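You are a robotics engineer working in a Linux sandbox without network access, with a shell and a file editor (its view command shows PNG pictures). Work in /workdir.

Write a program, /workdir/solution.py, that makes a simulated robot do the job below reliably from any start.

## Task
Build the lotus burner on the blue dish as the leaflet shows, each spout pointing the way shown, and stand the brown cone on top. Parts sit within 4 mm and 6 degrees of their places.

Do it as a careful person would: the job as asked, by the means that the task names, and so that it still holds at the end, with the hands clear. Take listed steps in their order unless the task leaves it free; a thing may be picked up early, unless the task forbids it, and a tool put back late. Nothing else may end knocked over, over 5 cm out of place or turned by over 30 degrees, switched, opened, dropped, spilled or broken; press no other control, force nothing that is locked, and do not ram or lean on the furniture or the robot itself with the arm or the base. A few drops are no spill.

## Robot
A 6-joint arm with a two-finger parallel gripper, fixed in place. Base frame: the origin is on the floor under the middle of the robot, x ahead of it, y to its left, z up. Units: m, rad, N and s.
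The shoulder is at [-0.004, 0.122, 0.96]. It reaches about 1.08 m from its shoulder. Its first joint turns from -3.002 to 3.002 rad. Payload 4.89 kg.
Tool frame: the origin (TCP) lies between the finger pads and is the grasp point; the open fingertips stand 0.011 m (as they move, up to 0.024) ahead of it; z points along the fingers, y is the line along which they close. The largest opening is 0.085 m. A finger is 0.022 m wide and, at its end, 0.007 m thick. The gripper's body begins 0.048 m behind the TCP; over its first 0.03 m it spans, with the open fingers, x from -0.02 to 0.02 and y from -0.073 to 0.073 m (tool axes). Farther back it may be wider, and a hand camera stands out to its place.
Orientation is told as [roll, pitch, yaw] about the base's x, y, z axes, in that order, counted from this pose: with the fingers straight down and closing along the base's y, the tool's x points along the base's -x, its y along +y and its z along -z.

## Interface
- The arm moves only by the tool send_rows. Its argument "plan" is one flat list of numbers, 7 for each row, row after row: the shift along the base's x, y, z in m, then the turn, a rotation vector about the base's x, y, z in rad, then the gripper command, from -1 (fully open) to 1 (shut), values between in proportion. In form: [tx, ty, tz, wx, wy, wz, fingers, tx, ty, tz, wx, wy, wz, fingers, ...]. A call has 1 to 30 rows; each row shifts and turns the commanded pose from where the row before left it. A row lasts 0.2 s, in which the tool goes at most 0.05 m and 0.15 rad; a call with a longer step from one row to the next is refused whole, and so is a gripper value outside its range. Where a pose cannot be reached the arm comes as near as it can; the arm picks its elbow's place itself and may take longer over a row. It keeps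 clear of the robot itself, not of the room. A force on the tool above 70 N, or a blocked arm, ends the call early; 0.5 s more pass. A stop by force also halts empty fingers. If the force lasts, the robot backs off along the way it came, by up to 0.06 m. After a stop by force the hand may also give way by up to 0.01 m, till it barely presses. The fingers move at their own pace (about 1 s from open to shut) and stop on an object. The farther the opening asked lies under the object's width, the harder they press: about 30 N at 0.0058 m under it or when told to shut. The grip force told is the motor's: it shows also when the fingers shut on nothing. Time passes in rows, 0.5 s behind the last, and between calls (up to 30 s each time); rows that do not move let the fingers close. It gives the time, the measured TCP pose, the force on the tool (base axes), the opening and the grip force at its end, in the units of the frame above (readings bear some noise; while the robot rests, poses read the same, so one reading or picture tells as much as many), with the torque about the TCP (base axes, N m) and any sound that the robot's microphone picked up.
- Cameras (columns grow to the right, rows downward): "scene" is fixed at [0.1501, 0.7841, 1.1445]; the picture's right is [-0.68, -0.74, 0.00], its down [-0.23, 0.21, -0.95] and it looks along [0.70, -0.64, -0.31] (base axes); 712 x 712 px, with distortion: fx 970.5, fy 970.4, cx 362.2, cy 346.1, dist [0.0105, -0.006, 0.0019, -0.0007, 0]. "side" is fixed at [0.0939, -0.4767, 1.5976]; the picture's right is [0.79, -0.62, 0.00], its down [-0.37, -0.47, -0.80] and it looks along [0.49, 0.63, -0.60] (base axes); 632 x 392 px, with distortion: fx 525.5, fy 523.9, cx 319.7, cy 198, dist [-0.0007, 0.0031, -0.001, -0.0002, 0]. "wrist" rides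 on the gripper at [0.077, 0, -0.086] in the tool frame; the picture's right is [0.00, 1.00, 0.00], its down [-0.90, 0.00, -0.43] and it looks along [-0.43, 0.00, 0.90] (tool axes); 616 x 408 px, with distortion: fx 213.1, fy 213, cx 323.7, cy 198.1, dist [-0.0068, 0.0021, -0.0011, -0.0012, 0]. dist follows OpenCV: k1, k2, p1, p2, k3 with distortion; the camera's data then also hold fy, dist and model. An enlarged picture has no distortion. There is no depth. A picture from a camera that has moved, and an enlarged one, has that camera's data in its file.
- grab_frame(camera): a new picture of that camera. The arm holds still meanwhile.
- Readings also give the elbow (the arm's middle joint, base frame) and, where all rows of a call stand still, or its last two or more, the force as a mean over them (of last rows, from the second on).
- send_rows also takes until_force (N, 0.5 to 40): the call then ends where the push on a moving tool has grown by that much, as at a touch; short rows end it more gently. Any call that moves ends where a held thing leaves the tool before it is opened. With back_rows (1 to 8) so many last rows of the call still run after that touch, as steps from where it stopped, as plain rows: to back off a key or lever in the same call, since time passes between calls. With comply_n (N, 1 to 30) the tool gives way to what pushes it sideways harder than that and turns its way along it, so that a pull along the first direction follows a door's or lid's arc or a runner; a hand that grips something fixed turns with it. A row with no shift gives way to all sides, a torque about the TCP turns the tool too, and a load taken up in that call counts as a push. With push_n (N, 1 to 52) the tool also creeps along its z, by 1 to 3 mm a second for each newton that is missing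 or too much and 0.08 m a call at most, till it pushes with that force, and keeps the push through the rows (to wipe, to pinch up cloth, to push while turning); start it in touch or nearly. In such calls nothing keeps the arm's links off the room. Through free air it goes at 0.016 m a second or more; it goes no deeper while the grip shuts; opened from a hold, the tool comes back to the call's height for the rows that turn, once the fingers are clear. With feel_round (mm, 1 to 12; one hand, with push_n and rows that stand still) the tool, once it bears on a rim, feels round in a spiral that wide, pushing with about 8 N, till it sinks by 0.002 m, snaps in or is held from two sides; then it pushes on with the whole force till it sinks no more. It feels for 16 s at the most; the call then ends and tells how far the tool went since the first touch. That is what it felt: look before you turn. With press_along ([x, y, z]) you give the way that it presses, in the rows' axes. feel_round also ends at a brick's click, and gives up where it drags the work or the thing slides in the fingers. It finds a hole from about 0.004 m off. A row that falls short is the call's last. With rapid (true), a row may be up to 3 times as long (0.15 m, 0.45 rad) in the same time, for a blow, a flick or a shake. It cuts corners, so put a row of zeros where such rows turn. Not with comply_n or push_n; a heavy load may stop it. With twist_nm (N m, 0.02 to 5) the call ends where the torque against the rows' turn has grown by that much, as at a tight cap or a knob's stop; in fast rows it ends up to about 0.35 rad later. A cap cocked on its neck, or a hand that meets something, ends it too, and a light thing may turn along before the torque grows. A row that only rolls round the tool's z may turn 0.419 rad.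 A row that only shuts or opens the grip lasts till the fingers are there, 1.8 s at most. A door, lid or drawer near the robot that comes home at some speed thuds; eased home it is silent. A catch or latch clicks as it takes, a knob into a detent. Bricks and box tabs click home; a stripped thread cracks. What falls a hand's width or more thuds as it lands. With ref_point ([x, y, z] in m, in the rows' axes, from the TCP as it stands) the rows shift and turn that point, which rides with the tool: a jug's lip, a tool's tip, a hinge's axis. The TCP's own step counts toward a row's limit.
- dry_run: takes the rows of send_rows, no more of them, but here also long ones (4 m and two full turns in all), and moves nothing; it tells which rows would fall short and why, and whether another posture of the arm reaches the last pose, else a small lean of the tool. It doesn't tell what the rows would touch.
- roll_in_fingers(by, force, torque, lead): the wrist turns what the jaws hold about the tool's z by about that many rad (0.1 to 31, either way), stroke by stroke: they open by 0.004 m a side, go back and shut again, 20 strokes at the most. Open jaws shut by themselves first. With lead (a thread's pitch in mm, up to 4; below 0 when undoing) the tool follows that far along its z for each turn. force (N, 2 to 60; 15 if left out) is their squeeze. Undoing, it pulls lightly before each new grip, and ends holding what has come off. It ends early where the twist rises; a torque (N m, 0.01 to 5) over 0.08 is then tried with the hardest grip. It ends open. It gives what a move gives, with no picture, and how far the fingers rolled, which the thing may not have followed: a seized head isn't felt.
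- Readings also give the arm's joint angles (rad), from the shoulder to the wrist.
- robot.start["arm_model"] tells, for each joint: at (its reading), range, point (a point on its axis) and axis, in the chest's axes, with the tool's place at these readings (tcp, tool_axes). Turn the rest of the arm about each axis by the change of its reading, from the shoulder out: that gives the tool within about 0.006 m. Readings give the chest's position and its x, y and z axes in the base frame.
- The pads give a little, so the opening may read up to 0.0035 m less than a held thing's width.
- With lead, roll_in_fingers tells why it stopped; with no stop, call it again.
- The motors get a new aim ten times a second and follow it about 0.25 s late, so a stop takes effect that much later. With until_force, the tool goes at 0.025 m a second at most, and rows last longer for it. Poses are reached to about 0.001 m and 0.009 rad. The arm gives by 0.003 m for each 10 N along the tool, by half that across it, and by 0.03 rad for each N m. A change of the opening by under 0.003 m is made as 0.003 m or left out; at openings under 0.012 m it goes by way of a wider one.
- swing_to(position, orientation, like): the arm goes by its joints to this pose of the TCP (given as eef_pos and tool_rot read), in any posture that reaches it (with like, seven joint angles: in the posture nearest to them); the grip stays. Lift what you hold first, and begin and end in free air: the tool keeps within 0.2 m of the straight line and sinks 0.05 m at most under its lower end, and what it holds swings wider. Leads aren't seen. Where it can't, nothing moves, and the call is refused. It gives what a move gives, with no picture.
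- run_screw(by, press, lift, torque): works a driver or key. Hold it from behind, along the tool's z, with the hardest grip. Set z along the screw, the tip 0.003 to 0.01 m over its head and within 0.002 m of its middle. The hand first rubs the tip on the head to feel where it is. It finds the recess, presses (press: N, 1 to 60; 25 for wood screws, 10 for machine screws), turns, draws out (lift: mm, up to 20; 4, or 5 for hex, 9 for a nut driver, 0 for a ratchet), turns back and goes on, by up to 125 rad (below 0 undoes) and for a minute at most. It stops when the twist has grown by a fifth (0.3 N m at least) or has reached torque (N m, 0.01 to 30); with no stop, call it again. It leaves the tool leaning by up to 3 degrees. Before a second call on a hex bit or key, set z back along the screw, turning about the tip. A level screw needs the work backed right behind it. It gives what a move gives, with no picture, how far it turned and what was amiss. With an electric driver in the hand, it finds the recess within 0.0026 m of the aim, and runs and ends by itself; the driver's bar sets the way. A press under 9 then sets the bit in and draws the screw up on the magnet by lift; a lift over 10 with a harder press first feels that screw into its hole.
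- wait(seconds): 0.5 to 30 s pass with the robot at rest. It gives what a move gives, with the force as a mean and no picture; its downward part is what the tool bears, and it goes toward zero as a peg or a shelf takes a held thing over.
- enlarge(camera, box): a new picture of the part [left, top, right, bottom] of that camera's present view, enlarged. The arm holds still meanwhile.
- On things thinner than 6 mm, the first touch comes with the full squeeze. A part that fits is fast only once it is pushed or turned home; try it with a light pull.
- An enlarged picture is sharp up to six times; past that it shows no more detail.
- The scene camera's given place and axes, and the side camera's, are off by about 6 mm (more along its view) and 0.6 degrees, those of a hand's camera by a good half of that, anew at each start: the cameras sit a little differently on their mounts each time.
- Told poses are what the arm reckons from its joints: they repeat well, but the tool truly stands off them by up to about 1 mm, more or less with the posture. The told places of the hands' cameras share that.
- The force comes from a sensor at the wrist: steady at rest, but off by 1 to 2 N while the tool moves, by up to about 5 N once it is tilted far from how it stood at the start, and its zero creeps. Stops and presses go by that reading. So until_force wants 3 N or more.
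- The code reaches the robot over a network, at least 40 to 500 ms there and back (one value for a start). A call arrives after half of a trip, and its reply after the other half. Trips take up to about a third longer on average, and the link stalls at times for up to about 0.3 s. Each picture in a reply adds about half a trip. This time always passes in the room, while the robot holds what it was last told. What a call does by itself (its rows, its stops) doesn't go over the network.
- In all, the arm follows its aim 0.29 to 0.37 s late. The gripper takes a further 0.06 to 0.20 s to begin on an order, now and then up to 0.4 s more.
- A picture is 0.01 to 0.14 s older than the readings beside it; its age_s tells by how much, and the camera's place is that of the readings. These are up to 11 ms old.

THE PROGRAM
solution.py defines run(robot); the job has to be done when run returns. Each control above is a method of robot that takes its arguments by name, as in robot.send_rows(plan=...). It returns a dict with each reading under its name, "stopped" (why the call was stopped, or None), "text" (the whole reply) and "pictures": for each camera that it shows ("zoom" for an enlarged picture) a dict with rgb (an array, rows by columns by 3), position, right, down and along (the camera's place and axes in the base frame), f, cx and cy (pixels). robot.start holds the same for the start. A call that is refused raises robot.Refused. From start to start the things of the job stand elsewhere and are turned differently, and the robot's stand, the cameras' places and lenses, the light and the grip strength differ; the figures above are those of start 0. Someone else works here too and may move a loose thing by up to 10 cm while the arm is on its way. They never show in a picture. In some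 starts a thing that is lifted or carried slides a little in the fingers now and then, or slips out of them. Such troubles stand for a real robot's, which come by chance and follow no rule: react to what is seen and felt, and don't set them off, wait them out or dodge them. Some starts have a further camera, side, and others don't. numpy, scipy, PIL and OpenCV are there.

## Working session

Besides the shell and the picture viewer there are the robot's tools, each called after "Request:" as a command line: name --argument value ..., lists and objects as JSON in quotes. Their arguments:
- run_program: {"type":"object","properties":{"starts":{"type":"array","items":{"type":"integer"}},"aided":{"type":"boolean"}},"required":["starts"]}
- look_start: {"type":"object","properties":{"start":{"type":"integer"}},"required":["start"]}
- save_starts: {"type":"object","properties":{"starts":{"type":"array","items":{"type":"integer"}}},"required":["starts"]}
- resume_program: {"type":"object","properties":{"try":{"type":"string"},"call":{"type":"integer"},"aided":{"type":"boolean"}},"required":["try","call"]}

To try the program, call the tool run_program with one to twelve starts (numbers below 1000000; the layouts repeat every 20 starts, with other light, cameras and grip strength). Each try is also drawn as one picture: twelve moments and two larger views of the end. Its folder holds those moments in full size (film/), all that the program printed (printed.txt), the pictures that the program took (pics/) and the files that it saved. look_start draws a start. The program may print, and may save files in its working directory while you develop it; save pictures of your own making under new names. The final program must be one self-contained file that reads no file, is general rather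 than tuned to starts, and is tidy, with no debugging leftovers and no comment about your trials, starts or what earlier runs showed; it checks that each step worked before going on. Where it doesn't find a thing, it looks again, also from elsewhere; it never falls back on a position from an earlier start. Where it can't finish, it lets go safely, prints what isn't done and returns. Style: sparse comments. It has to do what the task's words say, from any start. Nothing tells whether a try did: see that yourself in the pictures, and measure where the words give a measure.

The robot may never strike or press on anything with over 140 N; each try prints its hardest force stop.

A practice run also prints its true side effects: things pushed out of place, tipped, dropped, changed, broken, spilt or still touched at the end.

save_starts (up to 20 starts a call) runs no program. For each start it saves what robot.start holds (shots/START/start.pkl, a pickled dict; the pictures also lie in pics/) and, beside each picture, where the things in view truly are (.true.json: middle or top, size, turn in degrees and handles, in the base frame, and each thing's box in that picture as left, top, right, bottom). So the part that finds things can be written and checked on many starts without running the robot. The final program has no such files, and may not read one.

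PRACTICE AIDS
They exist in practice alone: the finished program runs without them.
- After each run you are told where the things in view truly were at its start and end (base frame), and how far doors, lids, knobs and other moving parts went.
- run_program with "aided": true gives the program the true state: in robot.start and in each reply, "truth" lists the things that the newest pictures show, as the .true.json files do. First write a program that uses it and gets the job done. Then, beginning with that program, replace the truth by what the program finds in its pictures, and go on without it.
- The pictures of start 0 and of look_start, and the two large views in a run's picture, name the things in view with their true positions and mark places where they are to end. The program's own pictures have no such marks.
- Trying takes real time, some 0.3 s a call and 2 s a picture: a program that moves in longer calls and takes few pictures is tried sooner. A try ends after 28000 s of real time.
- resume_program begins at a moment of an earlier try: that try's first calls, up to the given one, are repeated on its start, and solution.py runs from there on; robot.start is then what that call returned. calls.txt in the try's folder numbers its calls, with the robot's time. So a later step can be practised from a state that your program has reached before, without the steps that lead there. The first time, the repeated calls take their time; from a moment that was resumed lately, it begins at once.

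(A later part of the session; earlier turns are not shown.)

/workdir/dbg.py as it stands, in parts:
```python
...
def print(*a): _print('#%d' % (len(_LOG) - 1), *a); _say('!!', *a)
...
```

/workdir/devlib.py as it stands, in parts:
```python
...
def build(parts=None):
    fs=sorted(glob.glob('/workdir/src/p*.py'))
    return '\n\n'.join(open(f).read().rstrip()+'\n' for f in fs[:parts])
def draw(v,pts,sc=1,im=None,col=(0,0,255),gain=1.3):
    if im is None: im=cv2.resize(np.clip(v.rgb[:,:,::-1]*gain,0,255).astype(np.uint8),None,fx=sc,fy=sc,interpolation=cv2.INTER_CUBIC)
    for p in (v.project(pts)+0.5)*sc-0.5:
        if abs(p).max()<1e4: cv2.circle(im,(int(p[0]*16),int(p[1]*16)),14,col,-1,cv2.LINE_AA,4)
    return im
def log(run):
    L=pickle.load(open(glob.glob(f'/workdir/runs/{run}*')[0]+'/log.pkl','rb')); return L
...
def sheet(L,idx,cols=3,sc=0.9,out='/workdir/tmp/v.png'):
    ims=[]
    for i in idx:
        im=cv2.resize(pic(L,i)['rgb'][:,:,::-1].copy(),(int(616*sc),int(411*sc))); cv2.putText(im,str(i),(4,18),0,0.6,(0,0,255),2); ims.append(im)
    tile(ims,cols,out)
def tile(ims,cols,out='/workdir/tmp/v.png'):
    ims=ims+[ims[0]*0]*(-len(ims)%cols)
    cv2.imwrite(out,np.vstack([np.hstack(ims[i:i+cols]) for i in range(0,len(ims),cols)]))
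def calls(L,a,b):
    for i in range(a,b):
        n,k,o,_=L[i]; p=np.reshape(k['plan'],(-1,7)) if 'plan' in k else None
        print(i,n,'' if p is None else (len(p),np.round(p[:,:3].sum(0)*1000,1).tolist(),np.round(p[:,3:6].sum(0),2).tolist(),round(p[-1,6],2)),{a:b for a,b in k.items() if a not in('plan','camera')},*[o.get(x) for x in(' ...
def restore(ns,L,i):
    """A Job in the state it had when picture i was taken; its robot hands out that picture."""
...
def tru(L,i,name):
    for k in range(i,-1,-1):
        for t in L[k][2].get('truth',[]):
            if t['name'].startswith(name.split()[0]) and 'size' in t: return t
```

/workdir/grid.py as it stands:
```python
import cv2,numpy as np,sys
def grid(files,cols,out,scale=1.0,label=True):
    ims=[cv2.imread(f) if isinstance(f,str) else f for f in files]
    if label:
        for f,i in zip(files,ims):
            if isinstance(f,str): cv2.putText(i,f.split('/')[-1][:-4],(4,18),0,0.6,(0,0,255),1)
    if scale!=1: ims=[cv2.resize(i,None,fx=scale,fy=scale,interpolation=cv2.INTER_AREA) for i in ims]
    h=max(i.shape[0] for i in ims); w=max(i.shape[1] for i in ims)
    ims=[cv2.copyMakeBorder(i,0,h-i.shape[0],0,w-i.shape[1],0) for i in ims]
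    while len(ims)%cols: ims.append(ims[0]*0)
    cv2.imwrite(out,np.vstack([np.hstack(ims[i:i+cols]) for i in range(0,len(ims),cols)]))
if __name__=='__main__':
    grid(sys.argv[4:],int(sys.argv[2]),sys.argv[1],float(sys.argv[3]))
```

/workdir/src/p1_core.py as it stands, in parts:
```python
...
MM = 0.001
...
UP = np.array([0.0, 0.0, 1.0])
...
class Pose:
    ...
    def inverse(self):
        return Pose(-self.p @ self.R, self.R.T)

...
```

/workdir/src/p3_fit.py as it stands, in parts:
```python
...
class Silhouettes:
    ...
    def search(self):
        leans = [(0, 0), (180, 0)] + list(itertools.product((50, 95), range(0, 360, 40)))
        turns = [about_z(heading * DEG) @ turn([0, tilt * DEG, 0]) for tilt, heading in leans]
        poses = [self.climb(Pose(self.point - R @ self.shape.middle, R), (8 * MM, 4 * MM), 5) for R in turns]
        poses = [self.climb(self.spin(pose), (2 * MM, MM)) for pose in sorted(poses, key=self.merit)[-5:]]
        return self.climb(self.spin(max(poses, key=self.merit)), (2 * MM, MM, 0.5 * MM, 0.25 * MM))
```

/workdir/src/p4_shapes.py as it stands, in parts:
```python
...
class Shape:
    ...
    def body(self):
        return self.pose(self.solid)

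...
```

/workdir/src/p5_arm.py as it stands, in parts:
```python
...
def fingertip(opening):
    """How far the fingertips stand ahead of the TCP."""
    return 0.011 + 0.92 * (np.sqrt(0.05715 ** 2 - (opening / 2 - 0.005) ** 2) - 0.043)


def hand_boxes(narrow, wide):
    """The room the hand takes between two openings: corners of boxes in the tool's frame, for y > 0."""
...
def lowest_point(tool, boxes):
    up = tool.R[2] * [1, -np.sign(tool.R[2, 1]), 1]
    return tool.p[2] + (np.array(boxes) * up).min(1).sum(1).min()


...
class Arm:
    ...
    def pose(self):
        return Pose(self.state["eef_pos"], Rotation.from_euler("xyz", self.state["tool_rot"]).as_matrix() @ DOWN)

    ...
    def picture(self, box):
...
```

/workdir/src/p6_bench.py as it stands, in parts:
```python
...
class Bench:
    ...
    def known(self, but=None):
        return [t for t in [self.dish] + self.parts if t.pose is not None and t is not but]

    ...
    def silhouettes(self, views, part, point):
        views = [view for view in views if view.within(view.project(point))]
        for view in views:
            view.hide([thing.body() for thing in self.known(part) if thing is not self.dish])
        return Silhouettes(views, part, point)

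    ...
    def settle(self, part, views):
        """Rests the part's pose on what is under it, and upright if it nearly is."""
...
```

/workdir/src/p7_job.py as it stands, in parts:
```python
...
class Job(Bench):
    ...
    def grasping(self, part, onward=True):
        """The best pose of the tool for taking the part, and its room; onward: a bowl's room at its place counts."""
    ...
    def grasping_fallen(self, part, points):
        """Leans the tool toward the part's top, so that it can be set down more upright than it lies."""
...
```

```bash
cd /workdir; grep -n "" runs/020_start163/detail.txt | awk -F'#' '{split($2,a," "); if (a[1]>=280 && a[1]<=445) print}' | cut -c1-200; python3 -c "
from devlib import *
L=log('020_start163')
calls(L,286,302); calls(L,341,357); calls(L,396,407)
sheet(L,[i for i in list(range(286,300))+list(range(338,354))+list(range(390,396)) if L[i][3]],4,0.7)
"
```

```text
112:#281   feel False [ 0.7  -0.12  0.  ] F [0.5, -0.7, 0.3]
113:#285   sight pink bowl True 0.97 0.92 [-0.29  0.03] 0.1 vs truth [ 0.7 -1.6  0.7] 0.5
114:#285 PLACED pink bowl [ 0.16  0.89 -0.    0.    0.   -0.02] t 421.3
115:#286 grasp brown cone ('yaw', 113, 'lean', 0, 'in part', 0) room 12.0
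116:#286 grasp brown cone ('yaw', 113, 'lean', 0, 'in part', 0) room 12.0
117:#288 grasp brown cone ('yaw', 113, 'lean', 0, 'in part', 0) room 12.0
118:#290   sight brown cone True 0.98 0.7 [0.1  0.42] 0.0 vs truth [-0.1 -0.1  0.7] 
119:#294   sight brown cone True 0.97 0.77 [ 0.24 -0.13] 0.0 vs truth [ 0.2 -0.2  0.7] 
120:#298 !! STOP stopped in row 7: the held thing left the tool; the commanded pose is now the measured one
121:#300 !! the brown cone slipped out of the fingers
122:#328   sight brown cone False 0.78 0.42 [-2.14  3.88] 0.0 vs truth [218.3 -43.5 143.7] 
123:#330   sight brown cone False 0.91 0.63 [-0.3  -0.36] 0.0 vs truth [218.3 -43.5 143.7] 
124:#332   sight brown cone False 0.74 0.45 [-2.24  5.01] 0.0 vs truth [218.3 -43.5 143.7] 
125:#332    search brown cone 7 [516.06 232.48 747.75] 101 0.62
126:#340    search brown cone 4 [516.45 233.27 748.25] 100 0.93
127:#340 !! found brown cone 100 true 100 q 0.93 [-0.5 -0.9  0.1
128:#340 survey [('bro', [536.0, 237.0])] ['leaflet', 'rack']
129:#341 grasp brown cone ('yaw', 10, 'lean', 50, 'in part', 50) room 11.0
130:#341 grasp brown cone ('yaw', 10, 'lean', 50, 'in part', 50) room 11.0
131:#352 !! lifted brown cone tilt 100 true 99 vs truth [-6.4 -1.   2.9]  waist 18
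132:#353 !! STOP stopped in row 17: the held thing left the tool; the commanded pose is now the measured one
133:#353 !! heard: thud
134:#355 !! the brown cone slipped out of the fingers
135:#383   sight brown cone False 0.8 0.42 [-1.66  3.24] 0.0 vs truth [ 84.2 -69.2 143.7] 
136:#385   sight brown cone False 0.78 0.53 [3.43 0.94] 0.0 vs truth [ 84.2 -69.2 143.7] 
137:#387   sight brown cone False 0.75 0.48 [-2.07  5.06] 0.0 vs truth [ 84.2 -69.2 143.7] 
138:#387    search brown cone 7 [649.49 257.25 751.16] 108 0.75
139:#395    search brown cone 4 [651.15 258.49 747.89] 101 0.37
140:#395 !! found brown cone 101 true 100 q 0.37 [ 1.7 -0.7  0.4
141:#395 survey [('bro', [640.0, 242.0])] ['leaflet', 'rack']
142:#396 grasp brown cone None room -1000.0
143:#405 !! the brown cone lay cornered and has to be found anew
144:#421   sight brown cone False 0.78 0.5 [-1.68  3.37] 0.0 vs truth [ 89.2 -71.5 144.7] 
145:#423   sight brown cone False 0.77 0.4 [5.21 0.61] 0.0 vs truth [ 89.2 -71.5 144.7] 
146:#425   sight brown cone False 0.72 0.37 [-1.44  8.11] 0.0 vs truth [ 89.2 -71.5 144.7] 
147:#425    search brown cone 4 [646.1  259.83 747.44] 112 0.87
148:#433    search brown cone 4 [645.02 260.8  748.3 ] 101 0.78
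149:#433 !! found brown cone 101 true 99 q 0.78 [ 0.6 -0.4  1.2
150:#433 survey [('bro', [633.0, 245.0])] ['leaflet', 'rack']
151:#434 grasp brown cone None room -1000.0
152:#440 !! the brown cone lay cornered and has to be found anew
286 send_rows (3, [0.0, 0.0, 40.0], [0.0, 0.0, 0.0], np.float64(-0.33)) {} 423.0 [0.7351, 0.1899, 0.9652] [0.2, -0.7, -0.1] 0.0564 0.1 None
287 send_rows (1, [0.0, 0.0, 0.0], [0.0, 0.0, 0.0], np.float64(0.29)) {} 424.5 [0.7351, 0.1899, 0.965] [0.2, -0.5, -0.2] 0.0305 0.0 None
288 send_rows (1, [0.0, 0.0, 0.0], [0.0, 0.0, 0.0], np.float64(0.29)) {} 425.4 [0.7351, 0.1899, 0.965] [0.1, -0.5, 0.2] 0.0305 0.0 None
289 send_rows (12, [-180.3, 51.6, -139.1], [-0.0, 0.01, 0.02], np.float64(0.29)) {} 428.7 [0.5553, 0.2406, 0.8258] [0.6, -0.5, 0.1] 0.0305 0.1 None
290 enlarge  {'box': [295, 169, 355, 239]} None
291 enlarge  {'box': [24, 0, 616, 391]} None
292 send_rows (1, [-0.4, 1.3, 0.1], [-0.01, -0.0, 0.0], np.float64(0.29)) {} 430.1 [0.5546, 0.2421, 0.8259] [-0.2, -0.6, -0.2] 0.0305 0.1 None
293 send_rows (15, [0.3, -0.2, -44.8], [0.0, 0.0, 0.0], np.float64(0.29)) {'until_force': 4} 433.8 [0.555, 0.2421, 0.7813] [0.3, -0.5, 0.8] 0.0305 0.0 None
294 enlarge  {'box': [287, 188, 359, 287]} None
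295 send_rows (1, [0.2, -0.3, -0.2], [0.0, -0.0, 0.0], np.float64(0.29)) {} 434.9 [0.5549, 0.2421, 0.7812] [0.2, -0.5, 0.7] 0.0305 0.1 None
296 send_rows (1, [0.0, 0.0, 0.0], [0.0, 0.0, 0.0], np.float64(1.0)) {} 436.4 [0.5549, 0.2421, 0.7812] [0.2, -0.4, 0.6] 0.018 38.5 None
297 send_rows (1, [0.0, 0.0, 0.0], [0.0, 0.0, 0.0], np.float64(1.0)) {} 437.3 [0.5549, 0.2421, 0.7812] [0.3, -0.3, 0.8] 0.018 38.6 None
298 send_rows (7, [0.0, 0.0, 55.0], [0.0, 0.0, 0.0], np.float64(1.0)) {} 439.3 [0.5548, 0.2416, 0.8362] [0.5, -0.4, -0.2] 0.0 23.7 stopped in row 7: the held thing left the tool; the commanded pose is now the measured one
299 wait  {'seconds': 0.5} 440.4 [0.5548, 0.2416, 0.8362] [0.2, -0.2, -0.1] 0.0 31.3 None
300 wait  {'seconds': 1.0} 442.0 [0.5548, 0.2416, 0.8362] [0.2, -0.2, -0.5] 0.0 31.3 None
301 send_rows (1, [0.0, 0.0, 0.0], [0.0, 0.0, 0.0], np.float64(0.72)) {} 443.2 [0.5548, 0.2416, 0.8362] [-0.2, -0.3, -0.1] 0.012 0.1 None
341 send_rows (3, [0.0, 0.0, 40.0], [0.0, 0.0, 0.0], np.float64(0.72)) {} 512.7 [0.522, 0.209, 0.919] [-1.5, -0.1, -2.2] 0.012 0.1 None
342 send_rows (1, [0.0, 0.0, 0.0], [0.0, 0.0, 0.0], np.float64(0.29)) {} 514.3 [0.5219, 0.2091, 0.9187] [-1.5, 0.0, -1.9] 0.03 0.1 None
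343 send_rows (1, [0.0, 0.0, 0.0], [0.0, 0.0, 0.0], np.float64(0.29)) {} 515.2 [0.5219, 0.2091, 0.9188] [-1.3, 0.1, -2.0] 0.03 0.2 None
344 send_rows (22, [-17.8, 22.0, -104.5], [0.31, -0.49, -1.57], np.float64(0.29)) {} 520.3 [0.5048, 0.2318, 0.8141] [-4.4, -2.0, 2.4] 0.03 0.0 None
345 enlarge  {'box': [289, 115, 356, 207]} None
346 send_rows (1, [-0.7, -0.7, 0.2], [0.0, 0.0, 0.0], np.float64(0.29)) {} 521.5 [0.5043, 0.2308, 0.8141] [-3.9, -2.1, 2.8] 0.03 0.1 None
347 send_rows (16, [-0.2, 0.3, -46.8], [-0.0, -0.0, 0.0], np.float64(0.29)) {'until_force': 4} 525.4 [0.5042, 0.2308, 0.7681] [-4.0, -1.8, 2.9] 0.03 0.0 None
348 send_rows (1, [-0.1, 0.3, -0.8], [0.0, 0.0, -0.0], np.float64(0.29)) {} 526.3 [0.5038, 0.2308, 0.767] [-4.1, -2.1, 2.8] 0.03 0.0 None
349 send_rows (1, [0.0, 0.0, 0.0], [0.0, 0.0, 0.0], np.float64(1.0)) {} 527.6 [0.5035, 0.2306, 0.7685] [-5.7, -2.5, 6.0] 0.0163 38.6 None
350 send_rows (1, [0.0, 0.0, 0.0], [0.0, 0.0, 0.0], np.float64(1.0)) {} 528.5 [0.5035, 0.2306, 0.7685] [-5.2, -2.8, 6.1] 0.0163 37.8 None
351 send_rows (6, [0.0, 0.0, 47.0], [0.0, 0.0, 0.0], np.float64(1.0)) {} 530.4 [0.5037, 0.2307, 0.8134] [-3.8, -2.1, 2.4] 0.0137 39.0 None
352 enlarge  {'box': [287, 191, 359, 274]} None
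353 send_rows (30, [21.5, -12.0, 11.6], [1.85, 1.28, -1.29], np.float64(1.0)) {} 534.7 [0.5142, 0.2261, 0.8317] [-3.5, -2.5, 0.8] 0.0 30.8 stopped in row 17: the held thing left the tool; the commanded pose is now the measured one
354 wait  {'seconds': 0.5} 535.8 [0.5141, 0.2262, 0.8319] [-3.6, -2.1, 1.1] 0.0 32.2 None
355 wait  {'seconds': 1.0} 537.4 [0.5141, 0.2261, 0.8319] [-3.6, -2.2, 1.2] 0.0 31.5 None
356 send_rows (1, [0.0, 0.0, 0.0], [0.0, 0.0, 0.0], np.float64(0.72)) {} 538.5 [0.5141, 0.2261, 0.8319] [-4.0, -1.8, 1.0] 0.012 0.1 None
396 send_rows (3, [0.0, 0.0, 41.7], [0.0, 0.0, 0.0], np.float64(0.72)) {} 607.7 [0.6551, 0.233, 0.9236] [-1.7, 0.2, -1.9] 0.012 0.0 None
397 send_rows (1, [0.0, 0.0, 0.0], [0.0, 0.0, 0.0], np.float64(1.0)) {} 610.3 [0.6552, 0.233, 0.9235] [-1.7, 0.7, -2.5] 0.0 31.8 None
398 send_rows (1, [0.0, 0.0, 0.0], [0.0, 0.0, 0.0], np.float64(1.0)) {} 611.2 [0.6552, 0.233, 0.9235] [-1.8, 0.3, -2.1] 0.0 32.0 None
399 send_rows (24, [1.4, 19.3, -105.9], [-0.56, 0.41, -2.33], np.float64(1.0)) {} 616.8 [0.657, 0.2516, 0.8173] [0.6, -0.1, 0.2] 0.0 30.9 None
400 send_rows (2, [-0.4, 0.7, -21.7], [0.0, -0.0, -0.01], np.float64(1.0)) {} 617.9 [0.6565, 0.2528, 0.7959] [0.5, -0.1, 0.7] 0.0 31.0 None
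401 send_rows (6, [0.0, 0.0, -11.0], [0.0, 0.0, 0.0], np.float64(1.0)) {'until_force': 3} 619.9 [0.6568, 0.2529, 0.7873] [-0.2, -0.5, 0.8] 0.0 31.4 stopped in row 6: the force on the tool changed by as much as was asked; the commanded pose now lies on the row's line, as far along as the tool got
402 wait  {'seconds': 0.5} 621.0 [0.6568, 0.2529, 0.7873] [0.2, -0.7, 0.4] 0.0 31.9 None
403 send_rows (30, [-23.9, 16.7, 0.0], [0.0, 0.0, 0.0], np.float64(1.0)) {'push_n': 3} 627.7 [0.6333, 0.2703, 0.7817] [0.2, -0.1, 1.4] 0.0 31.7 None
404 send_rows (5, [-4.0, 2.8, 0.0], [0.0, 0.0, 0.0], np.float64(1.0)) {'push_n': 3} 629.4 [0.6287, 0.2734, 0.7784] [0.2, -0.8, 0.5] 0.0 31.7 None
405 send_rows (5, [0.0, 0.0, 20.0], [0.0, 0.0, 0.0], np.float64(1.0)) {} 631.0 [0.6291, 0.2742, 0.7981] [0.0, -0.8, -0.6] 0.0 31.4 None
406 send_rows (1, [0.0, 0.0, 0.0], [0.0, 0.0, 0.0], np.float64(0.72)) {} 632.3 [0.6291, 0.2742, 0.7981] [-0.2, -0.3, -0.5] 0.012 0.0 None
```

View /workdir/tmp/v.png

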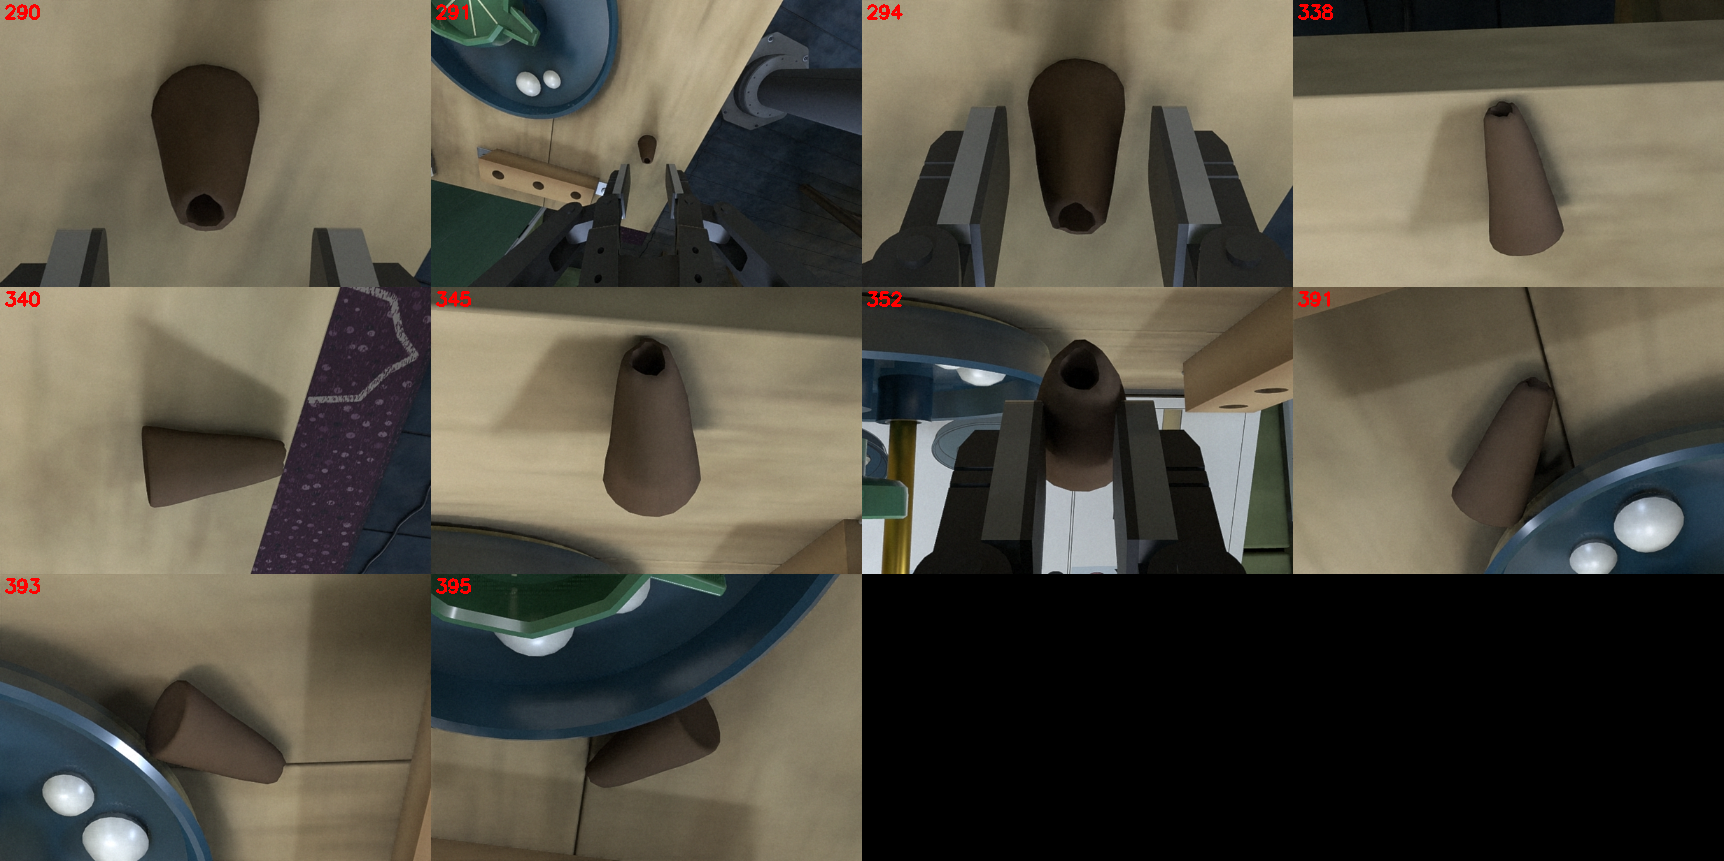

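```bash
cd /workdir && cat > t_c.py <<'E'
from devlib import *
exec(build())
L=log('020_start163')
for i in (345,352):
    j=restore(globals(),L,i); c=j.parts[-1]; print(i,tru(L,i,'brown'), c.pose.p*1000, c.pose.axis)
j=restore(globals(),L,345); c=j.parts[-1]
for k in (348,349):
    j.arm.state=L[k][2]; t=j.arm.pose
    print(k,'tip',fingertip(j.arm.width)*1000,[(z,(t.inverse()(c.pose(UP*z*MM))*1000).round(1).tolist()) for z in (10,14,18,22,26,30)], 'low',(lowest_point(t,hand_boxes(j.arm.width,j.arm.width))-0.74)*1000, j.table)
i=[i for i in range(441,460) if L[i][3]][0]
for i in range(434,470):
    if L[i][3] and L[i][2]['snap']['things']['brown cone'][0] is not None: print(i, L[i][2]['snap']['by'],L[i][2]['snap']['things']['brown cone'][0][0], tru(L,i,'brown'))
E
python3 t_c.py
```

```text
345 {'name': 'brown smoke-fall cone', 'centre': [0.516, 0.234, 0.749], 'size': [0.024, 0.024, 0.042], 'yaw': 110.0, 'tilt': 100, 'foot_top_z': [0.729, 0.768]} [535.86 236.68 752.64] [-0.97 -0.17 -0.17]
352 {'name': 'brown smoke-fall cone', 'centre': [0.522, 0.234, 0.791], 'size': [0.024, 0.024, 0.042], 'yaw': 109.0, 'tilt': 99, 'foot_top_z': [0.771, 0.811]} [536.02 236.62 797.4 ] [-0.97 -0.17 -0.17]
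348 tip 23.206843481131823 [(10, [-2.5, 0.0, 27.7]), (14, [0.6, 0.0, 25.2]), (18, [3.7, 0.0, 22.6]), (22, [6.7, 0.0, 20.0]), (26, [9.8, 0.0, 17.5]), (30, [12.9, 0.0, 14.9])] low 1.7212667335640974 0.7406988801114501
349 tip 23.938073107496056 [(10, [-1.4, 0.2, 29.0]), (14, [1.6, 0.2, 26.4]), (18, [4.7, 0.2, 23.8]), (22, [7.8, 0.2, 21.2]), (26, [10.8, 0.2, 18.6]), (30, [13.9, 0.2, 16.1])] low 2.743316829570075 0.7406988801114501
456 ['at_its_place', '<genexpr>', 'sight', 'close_up', 'picture'] [0.73 0.19 0.87] {'name': 'brown smoke-fall cone', 'centre': [0.645, 0.262, 0.748], 'size': [0.024, 0.024, 0.042], 'yaw': 143.0, 'tilt': 99, 'foot_top_z': [0.733, 0.763]}
458 ['at_its_place', '<genexpr>', 'sight', 'close_up', 'picture'] [0.73 0.19 0.87] {'name': 'brown smoke-fall cone', 'centre': [0.645, 0.262, 0.748], 'size': [0.024, 0.024, 0.042], 'yaw': 143.0, 'tilt': 99, 'foot_top_z': [0.733, 0.763]}
460 ['at_its_place', '<genexpr>', 'sight', 'close_up', 'picture'] [0.73 0.19 0.87] {'name': 'brown smoke-fall cone', 'centre': [0.645, 0.262, 0.748], 'size': [0.024, 0.024, 0.042], 'yaw': 143.0, 'tilt': 99, 'foot_top_z': [0.733, 0.763]}
462 ['step', 'survey', 'find_anyhow', 'close_up', 'picture'] [0.64 0.25 0.74] {'name': 'brown smoke-fall cone', 'centre': [0.645, 0.262, 0.748], 'size': [0.024, 0.024, 0.042], 'yaw': 143.0, 'tilt': 99, 'foot_top_z': [0.733, 0.763]}
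464 ['step', 'survey', 'find_anyhow', 'close_up', 'picture'] [0.64 0.25 0.74] {'name': 'brown smoke-fall cone', 'centre': [0.645, 0.262, 0.748], 'size': [0.024, 0.024, 0.042], 'yaw': 143.0, 'tilt': 99, 'foot_top_z': [0.733, 0.763]}
466 ['step', 'survey', 'find_anyhow', 'close_up', 'picture'] [0.64 0.25 0.74] {'name': 'brown smoke-fall cone', 'centre': [0.645, 0.262, 0.748], 'size': [0.024, 0.024, 0.042], 'yaw': 143.0, 'tilt': 99, 'foot_top_z': [0.733, 0.763]}
468 ['step', 'survey', 'find_anyhow', 'close_up', 'picture'] [0.64 0.25 0.74] {'name': 'brown smoke-fall cone', 'centre': [0.645, 0.262, 0.748], 'size': [0.024, 0.024, 0.042], 'yaw': 143.0, 'tilt': 99, 'foot_top_z': [0.733, 0.763]}
```

```bash
cd /workdir && cat > t_c.py <<'E'
from devlib import *
exec(build())
L=log('020_start163')
j=restore(globals(),L,468); c=j.parts[-1]
vs=[]
for i in (462,464,466,468):
    k=restore(globals(),L,i); vs.append(k.arm.picture([0,0,1,1]))
pt=np.array([0.645,0.262,0.748])
sh=j.silhouettes(vs,c,pt); c.pose=sh.search(); j.settle(c,vs)
print(c.pose.p,c.pose.axis,j.dish.pose.p)
pickle.dump((c.pose.p,c.pose.R),open('/tmp/cone163.pkl','wb'))
print(j.grasping(c))
bodies={t.name:t.body() for t in j.known(c)}; bodies.update(j.fixtures)
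for n in bodies:
    t,r=j.grasping_fallen(c,bodies[n]); print('only',n,r)
for n in bodies:
    t,r=j.grasping_fallen(c,np.vstack([b for m,b in bodies.items() if m!=n])); print('without',n,r)
tile([draw(v,np.vstack([c.body(),j.fixtures['rack']])) for v in vs],2)
E
python3 t_c.py
```

```text
[0.63 0.24 0.75] [ 0.58  0.8  -0.13] [0.7  0.17 0.74]
(None, -1.0)
only blue dish 0.0018649872638686555
only short stem 0.011
only medium stem 0.011
only long stem 0.011
only green bowl 0.011
only yellow bowl 0.011
only pink bowl 0.011
only leaflet 0.011
only rack 0.006061740154283139
without blue dish 0.006061740154283139
without short stem -1.0
without medium stem -1.0
without long stem -1.0
without green bowl -1.0
without yellow bowl -1.0
without pink bowl -1.0
without leaflet -1.0
without rack 0.0018649872638686555
```

View /workdir/runs/020_start163/film.png

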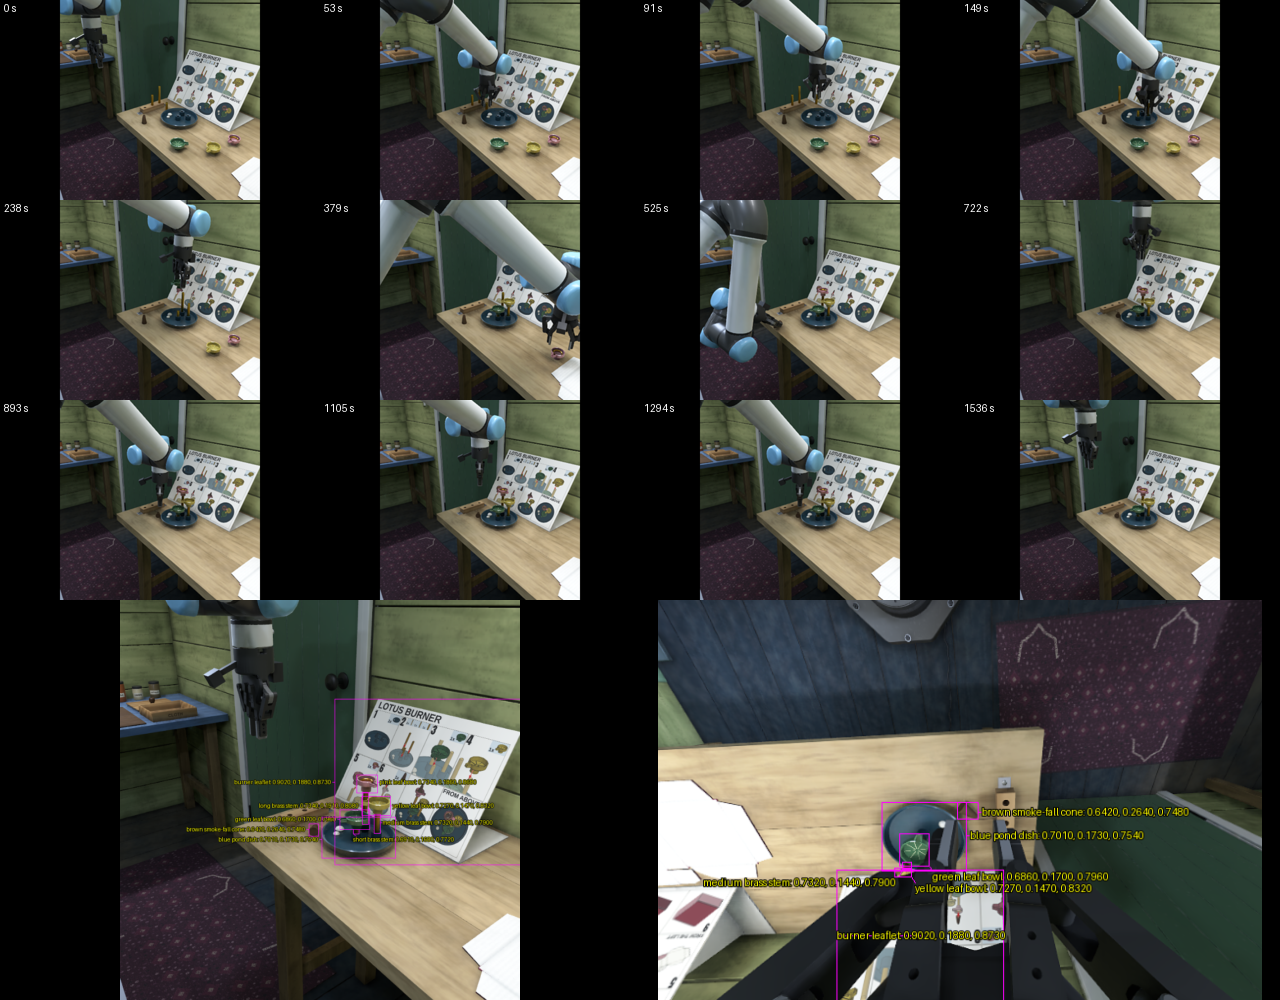

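```bash
cd /workdir && python3 -c "
from devlib import *
L=log('020_start163')
calls(L,434,441); calls(L,469,477); calls(L,505,513); calls(L,828,841)
print(L[439][2]['text'])
" | cut -c1-260
```

```text
434 send_rows (3, [0.0, 0.0, 40.0], [0.0, 0.0, 0.0], np.float64(0.72)) {} 683.7 [0.643, 0.2283, 0.9315] [-1.8, 1.0, -2.1] 0.012 0.0 None
435 send_rows (1, [0.0, 0.0, 0.0], [0.0, 0.0, 0.0], np.float64(1.0)) {} 686.3 [0.6431, 0.2283, 0.9313] [-1.3, 0.6, -1.9] 0.0 31.3 None
436 send_rows (1, [0.0, 0.0, 0.0], [0.0, 0.0, 0.0], np.float64(1.0)) {} 687.2 [0.6431, 0.2284, 0.9313] [-1.6, 0.6, -1.9] 0.0 31.3 None
437 send_rows (24, [9.5, 29.3, -115.2], [-0.56, 0.42, -2.34], np.float64(1.0)) {} 692.8 [0.6539, 0.2575, 0.8163] [-0.4, -0.3, 0.6] 0.0 31.5 None
438 send_rows (2, [-1.3, 0.2, -22.2], [-0.0, 0.0, -0.0], np.float64(1.0)) {} 693.8 [0.6525, 0.2574, 0.7939] [0.4, -0.4, 0.2] 0.0 30.9 None
439 send_rows (6, [0.0, 0.0, -11.0], [0.0, 0.0, 0.0], np.float64(1.0)) {'until_force': 3} 695.7 [0.6525, 0.2575, 0.7827] [0.1, -0.4, 0.5] 0.0 31.1 None
440 send_rows (5, [0.0, 0.0, 20.0], [0.0, 0.0, 0.0], np.float64(1.0)) {} 697.4 [0.6524, 0.2575, 0.8032] [0.0, -0.6, -0.1] 0.0 30.8 None
469 send_rows (3, [0.0, 0.0, 40.0], [0.0, 0.0, 0.0], np.float64(0.72)) {} 749.8 [0.6419, 0.2279, 0.9309] [-1.3, 0.2, -2.0] 0.012 0.1 None
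470 send_rows (1, [0.0, 0.0, 0.0], [0.0, 0.0, 0.0], np.float64(1.0)) {} 752.5 [0.642, 0.228, 0.9307] [-1.2, 0.3, -2.3] 0.0 31.3 None
471 send_rows (1, [0.0, 0.0, 0.0], [0.0, 0.0, 0.0], np.float64(1.0)) {} 753.4 [0.642, 0.228, 0.9307] [-1.4, 0.2, -2.1] 0.0 31.4 None
472 send_rows (24, [10.7, 29.4, -114.2], [-0.56, 0.43, -2.36], np.float64(1.0)) {} 759.0 [0.6529, 0.2572, 0.8167] [-0.1, -0.5, 0.1] 0.0 31.5 None
473 send_rows (2, [-0.2, 0.2, -22.2], [-0.0, -0.01, -0.0], np.float64(1.0)) {} 760.2 [0.6524, 0.257, 0.7942] [-0.6, -0.2, 0.4] 0.0 31.1 None
474 send_rows (1, [0.2, 0.3, 0.2], [0.0, 0.0, 0.0], np.float64(1.0)) {} 761.0 [0.6526, 0.2572, 0.7943] [-0.1, -0.6, 0.4] 0.0 31.5 None
475 send_rows (6, [0.0, 0.0, -11.0], [0.0, 0.0, 0.0], np.float64(1.0)) {'until_force': 3} 762.9 [0.6531, 0.2581, 0.7842] [-0.1, -0.6, 0.1] 0.0 31.1 None
476 send_rows (5, [0.0, 0.0, 20.0], [0.0, 0.0, 0.0], np.float64(1.0)) {} 764.6 [0.6532, 0.2579, 0.8041] [0.7, 0.5, -0.4] 0.0 31.4 None
505 send_rows (3, [0.0, 0.0, 40.0], [0.0, 0.0, 0.0], np.float64(0.72)) {} 816.8 [0.642, 0.2283, 0.9315] [-1.6, 0.4, -2.8] 0.012 0.1 None
506 send_rows (1, [0.0, 0.0, 0.0], [0.0, 0.0, 0.0], np.float64(1.0)) {} 819.6 [0.6421, 0.2283, 0.9312] [-2.2, 0.3, -2.3] 0.0 30.5 None
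507 send_rows (1, [0.0, 0.0, 0.0], [0.0, 0.0, 0.0], np.float64(1.0)) {} 820.5 [0.6421, 0.2283, 0.9312] [-2.1, 0.0, -2.6] 0.0 31.5 None
508 send_rows (24, [8.5, 26.3, -114.3], [-0.55, 0.43, -2.34], np.float64(1.0)) {} 826.1 [0.6508, 0.2561, 0.8168] [0.1, 0.1, 0.4] 0.0 31.1 None
509 send_rows (2, [-0.2, -1.5, -21.9], [-0.0, 0.0, -0.0], np.float64(1.0)) {} 827.2 [0.6503, 0.2538, 0.7949] [-0.4, -0.5, 0.4] 0.0 31.4 None
510 send_rows (1, [0.2, 0.5, 0.0], [-0.0, -0.0, 0.0], np.float64(1.0)) {} 828.0 [0.6505, 0.2547, 0.7953] [-0.5, -0.7, 0.6] 0.0 31.2 None
511 send_rows (6, [0.0, 0.0, -11.0], [0.0, 0.0, 0.0], np.float64(1.0)) {'until_force': 3} 829.9 [0.6505, 0.255, 0.784] [-0.2, -0.1, 0.5] 0.0 31.2 None
512 send_rows (5, [0.0, 0.0, 20.0], [0.0, 0.0, 0.0], np.float64(1.0)) {} 831.6 [0.6505, 0.255, 0.8044] [0.0, -0.4, -0.2] 0.0 31.0 None
828 send_rows (3, [0.0, 0.0, 40.0], [0.0, 0.0, 0.0], np.float64(0.72)) {} 1420.3 [0.6429, 0.2287, 0.9315] [-1.1, 0.5, -2.4] 0.012 0.1 None
829 send_rows (1, [0.0, 0.0, 0.0], [0.0, 0.0, 0.0], np.float64(1.0)) {} 1423.0 [0.643, 0.2288, 0.9314] [-1.3, 0.8, -2.6] 0.0 31.4 None
830 send_rows (1, [0.0, 0.0, 0.0], [0.0, 0.0, 0.0], np.float64(1.0)) {} 1423.9 [0.643, 0.2288, 0.9314] [-1.0, 0.5, -2.7] 0.0 31.6 None
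831 send_rows (24, [7.8, 25.6, -114.5], [-0.56, 0.41, -2.33], np.float64(1.0)) {} 1429.4 [0.6514, 0.2535, 0.8166] [-0.2, 0.8, -0.1] 0.0 31.1 None
832 send_rows (2, [-0.6, 0.9, -21.7], [-0.0, -0.0, -0.01], np.float64(1.0)) {} 1430.5 [0.6512, 0.2549, 0.7949] [0.4, 0.1, -0.1] 0.0 30.6 None
833 send_rows (1, [-0.2, -0.3, 0.0], [-0.0, -0.0, 0.0], np.float64(1.0)) {} 1431.4 [0.6512, 0.2548, 0.7952] [0.3, 0.1, -0.2] 0.0 31.4 None
834 send_rows (1, [-0.2, -0.2, -0.2], [0.0, 0.0, -0.0], np.float64(1.0)) {} 1432.3 [0.6512, 0.2548, 0.7951] [0.3, -0.1, 0.1] 0.0 31.6 None
835 send_rows (1, [-0.2, -0.2, -0.1], [0.0, 0.0, -0.0], np.float64(1.0)) {} 1433.2 [0.6505, 0.2538, 0.7952] [0.6, 0.3, 0.0] 0.0 31.1 None
836 send_rows (6, [0.0, 0.0, -11.0], [0.0, 0.0, 0.0], np.float64(1.0)) {'until_force': 3} 1435.5 [0.6503, 0.2543, 0.7842] [-0.1, 0.4, 0.6] 0.0 31.5 stopped in row 6: the force on the tool changed by as much as was asked; the commanded pose now lies on the row'
837 wait  {'seconds': 0.5} 1436.6 [0.6504, 0.2543, 0.7843] [0.2, 0.4, 1.1] 0.0 31.6 None
838 send_rows (30, [-24.5, 17.3, 0.0], [0.0, 0.0, -0.0], np.float64(1.0)) {'push_n': 3} 1443.3 [0.6264, 0.2725, 0.7814] [-0.2, 0.3, 1.6] 0.0 30.7 None
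839 send_rows (4, [-3.3, 2.3, 0.0], [0.0, 0.0, 0.0], np.float64(1.0)) {'push_n': 3} 1444.8 [0.6231, 0.2748, 0.7794] [-0.3, 0.6, 0.3] 0.0 31.1 None
840 send_rows (5, [0.0, 0.0, 20.0], [0.0, 0.0, 0.0], np.float64(1.0)) {} 1446.5 [0.6231, 0.2747, 0.7996] [-0.1, 0.7, -0.5] 0.0 31.1 None
time_s: 695.7
eef_pos: [0.6525, 0.2575, 0.7827]
tool_rot: [0.003, 0.0, -0.628]
contact_force: [0.1, -0.4, 0.5]
torque: [0.06, 0.03, 0.01]
width: 0.0
gripper_force: 31.1
joint angles: [0.201, 0.639, 0.0, 1.716, 2.356, 1.569, 0.829]
elbow: [0.307, 0.0572, 1.301]
joints allow a turn about the tool's z of: [2.094, -3.84]
chest position: [-0.0001, -0.0, 0.9602]
chest axes: [[1.0, 0.0, 0.0], [0.0, 1.0, 0.0], [0.0, 0.0, 1.0]]
```

View /workdir/tmp/v.png

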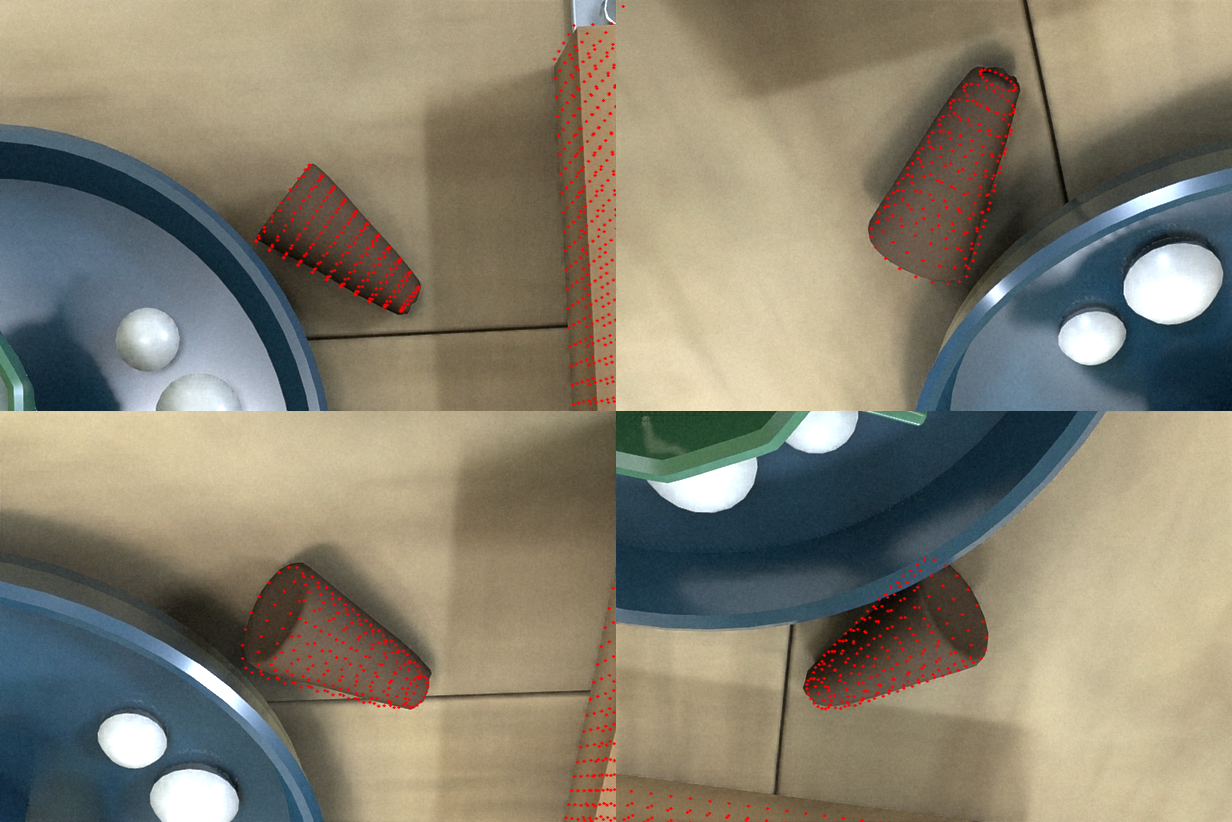

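```bash
cd /workdir && grep -H -E "lifted|slipped|before letting|parked" runs/*/detail.txt | cut -c6-170 | sed 's/detail.txt//' | head -70; echo; grep -H -E "hold brown" runs/*/detail.txt | cut -c6-140| sed 's/detail.txt//'
```

```text
010_start121/:#249 !! the brown cone slipped out of the fingers
012_start126/:#42 !! the short stem slipped out of the fingers
012_start131/:#77 !! the medium stem slipped out of the fingers
012_start131/:#143 !! parked short stem 0 true 0
012_start132/:#77 !! the medium stem slipped out of the fingers
012_start132/:#140 !! parked medium stem 0 true 180
012_start132/:#191 !! the long stem slipped out of the fingers
012_start132/:#323 !! parked long stem 0 true 0
012_start132/:#408 !! the green bowl slipped out of the fingers
012_start132/:#472 !! parked green bowl 0 true 0
012_start132/:#636 !! the brown cone slipped out of the fingers
012_start132/:#698 !! parked pink bowl 0 true 0
012_start132/:#758 !! parked pink bowl 0 true 0
012_start132/:#824 !! parked pink bowl 0 true 0
012_start132/:#885 !! parked pink bowl 0 true 0
012_start132/:#946 !! parked pink bowl 0 true 0
012_start132/:#1015 !! parked pink bowl 0 true 0
012_start132/:#1077 !! parked pink bowl 0 true 0
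012_start132/:#1138 !! parked pink bowl 0 true 0
012_start132/:#1205 !! parked pink bowl 0 true 0
012_start132/:#1272 !! parked pink bowl 0 true 0
012_start132/:#1337 !! parked pink bowl 0 true 0
012_start133/:#44 !! the short stem slipped out of the fingers
012_start133/:#147 !! parked short stem 0 true 0
012_start133/:#290 !! parked medium stem 0 true 0
012_start133/:#360 !! the long stem slipped out of the fingers
012_start135/:#42 !! the short stem slipped out of the fingers
012_start135/:#164 !! parked short stem 0 true 0
012_start136/:#77 !! the medium stem slipped out of the fingers
012_start136/:#134 !! the pink bowl slipped out of the fingers
012_start136/:#203 !! parked short stem 0 true 0
013_start126/:#143 !! parked short stem 0 true 180
013_start126/:#330 !! parked yellow bowl 0 true 0
014_start136/:#192 !! parked medium stem 0 true 180
015_start131/:#78 !! parked short stem 0 true 0
015_start131/:#90 !! lifted medium stem tilt 88 true 90 vs truth [0.4 1.4 1.3]  waist 51
015_start131/:#95 !! before letting go medium stem tilt 90 true 92 vs truth [0.9 1.2 1. ] 
015_start131/:#98 !! parked medium stem 90 true 90
015_start131/:#148 !! lifted medium stem tilt 90 true 90 vs truth [ 0.8  0.6 -0.6]  waist 38
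015_start131/:#154 !! before letting go medium stem tilt 0 true 0 vs truth [-0.7 -0.3 -0.8] 
015_start131/:#159 !! parked medium stem 0 true 0
016_start133/:#90 !! parked short stem 0 true 0
017_start145/:#74 !! parked short stem 0 true 0
017_start147/:#261 !! parked brown cone 0 true 0
018_start145/:#145 !! the long stem slipped out of the fingers
018_start148/:#160 !! parked green bowl 0 true 0
019_start147/:#78 !! parked short stem 0 true 0
020_start163/:#300 !! the brown cone slipped out of the fingers
020_start163/:#352 !! lifted brown cone tilt 100 true 99 vs truth [-6.4 -1.   2.9]  waist 18
020_start163/:#355 !! the brown cone slipped out of the fingers

008_start119/:#266 !! hold brown cone True [ 9.69  0.13 -2.91] [ 0.02 12.52  0.  ]
008_start119/:#270 !! hold brown cone True [-9.73 -0.23  3.18] [ -0.14 -12.6    0.01]
013_start129/:#248 !! hold brown cone True [ 0.27 -0.87  3.74] [0.22 0.95 0.  ]
017_start147/:#248 !! hold brown cone True [ 1.66 -0.43 -3.34] [ 0.23 -0.31  0.  ]
018_start145/:#350 !! hold brown cone True [ 1.31  0.73 -2.67] [-0.06  1.05 -0.  ]
```

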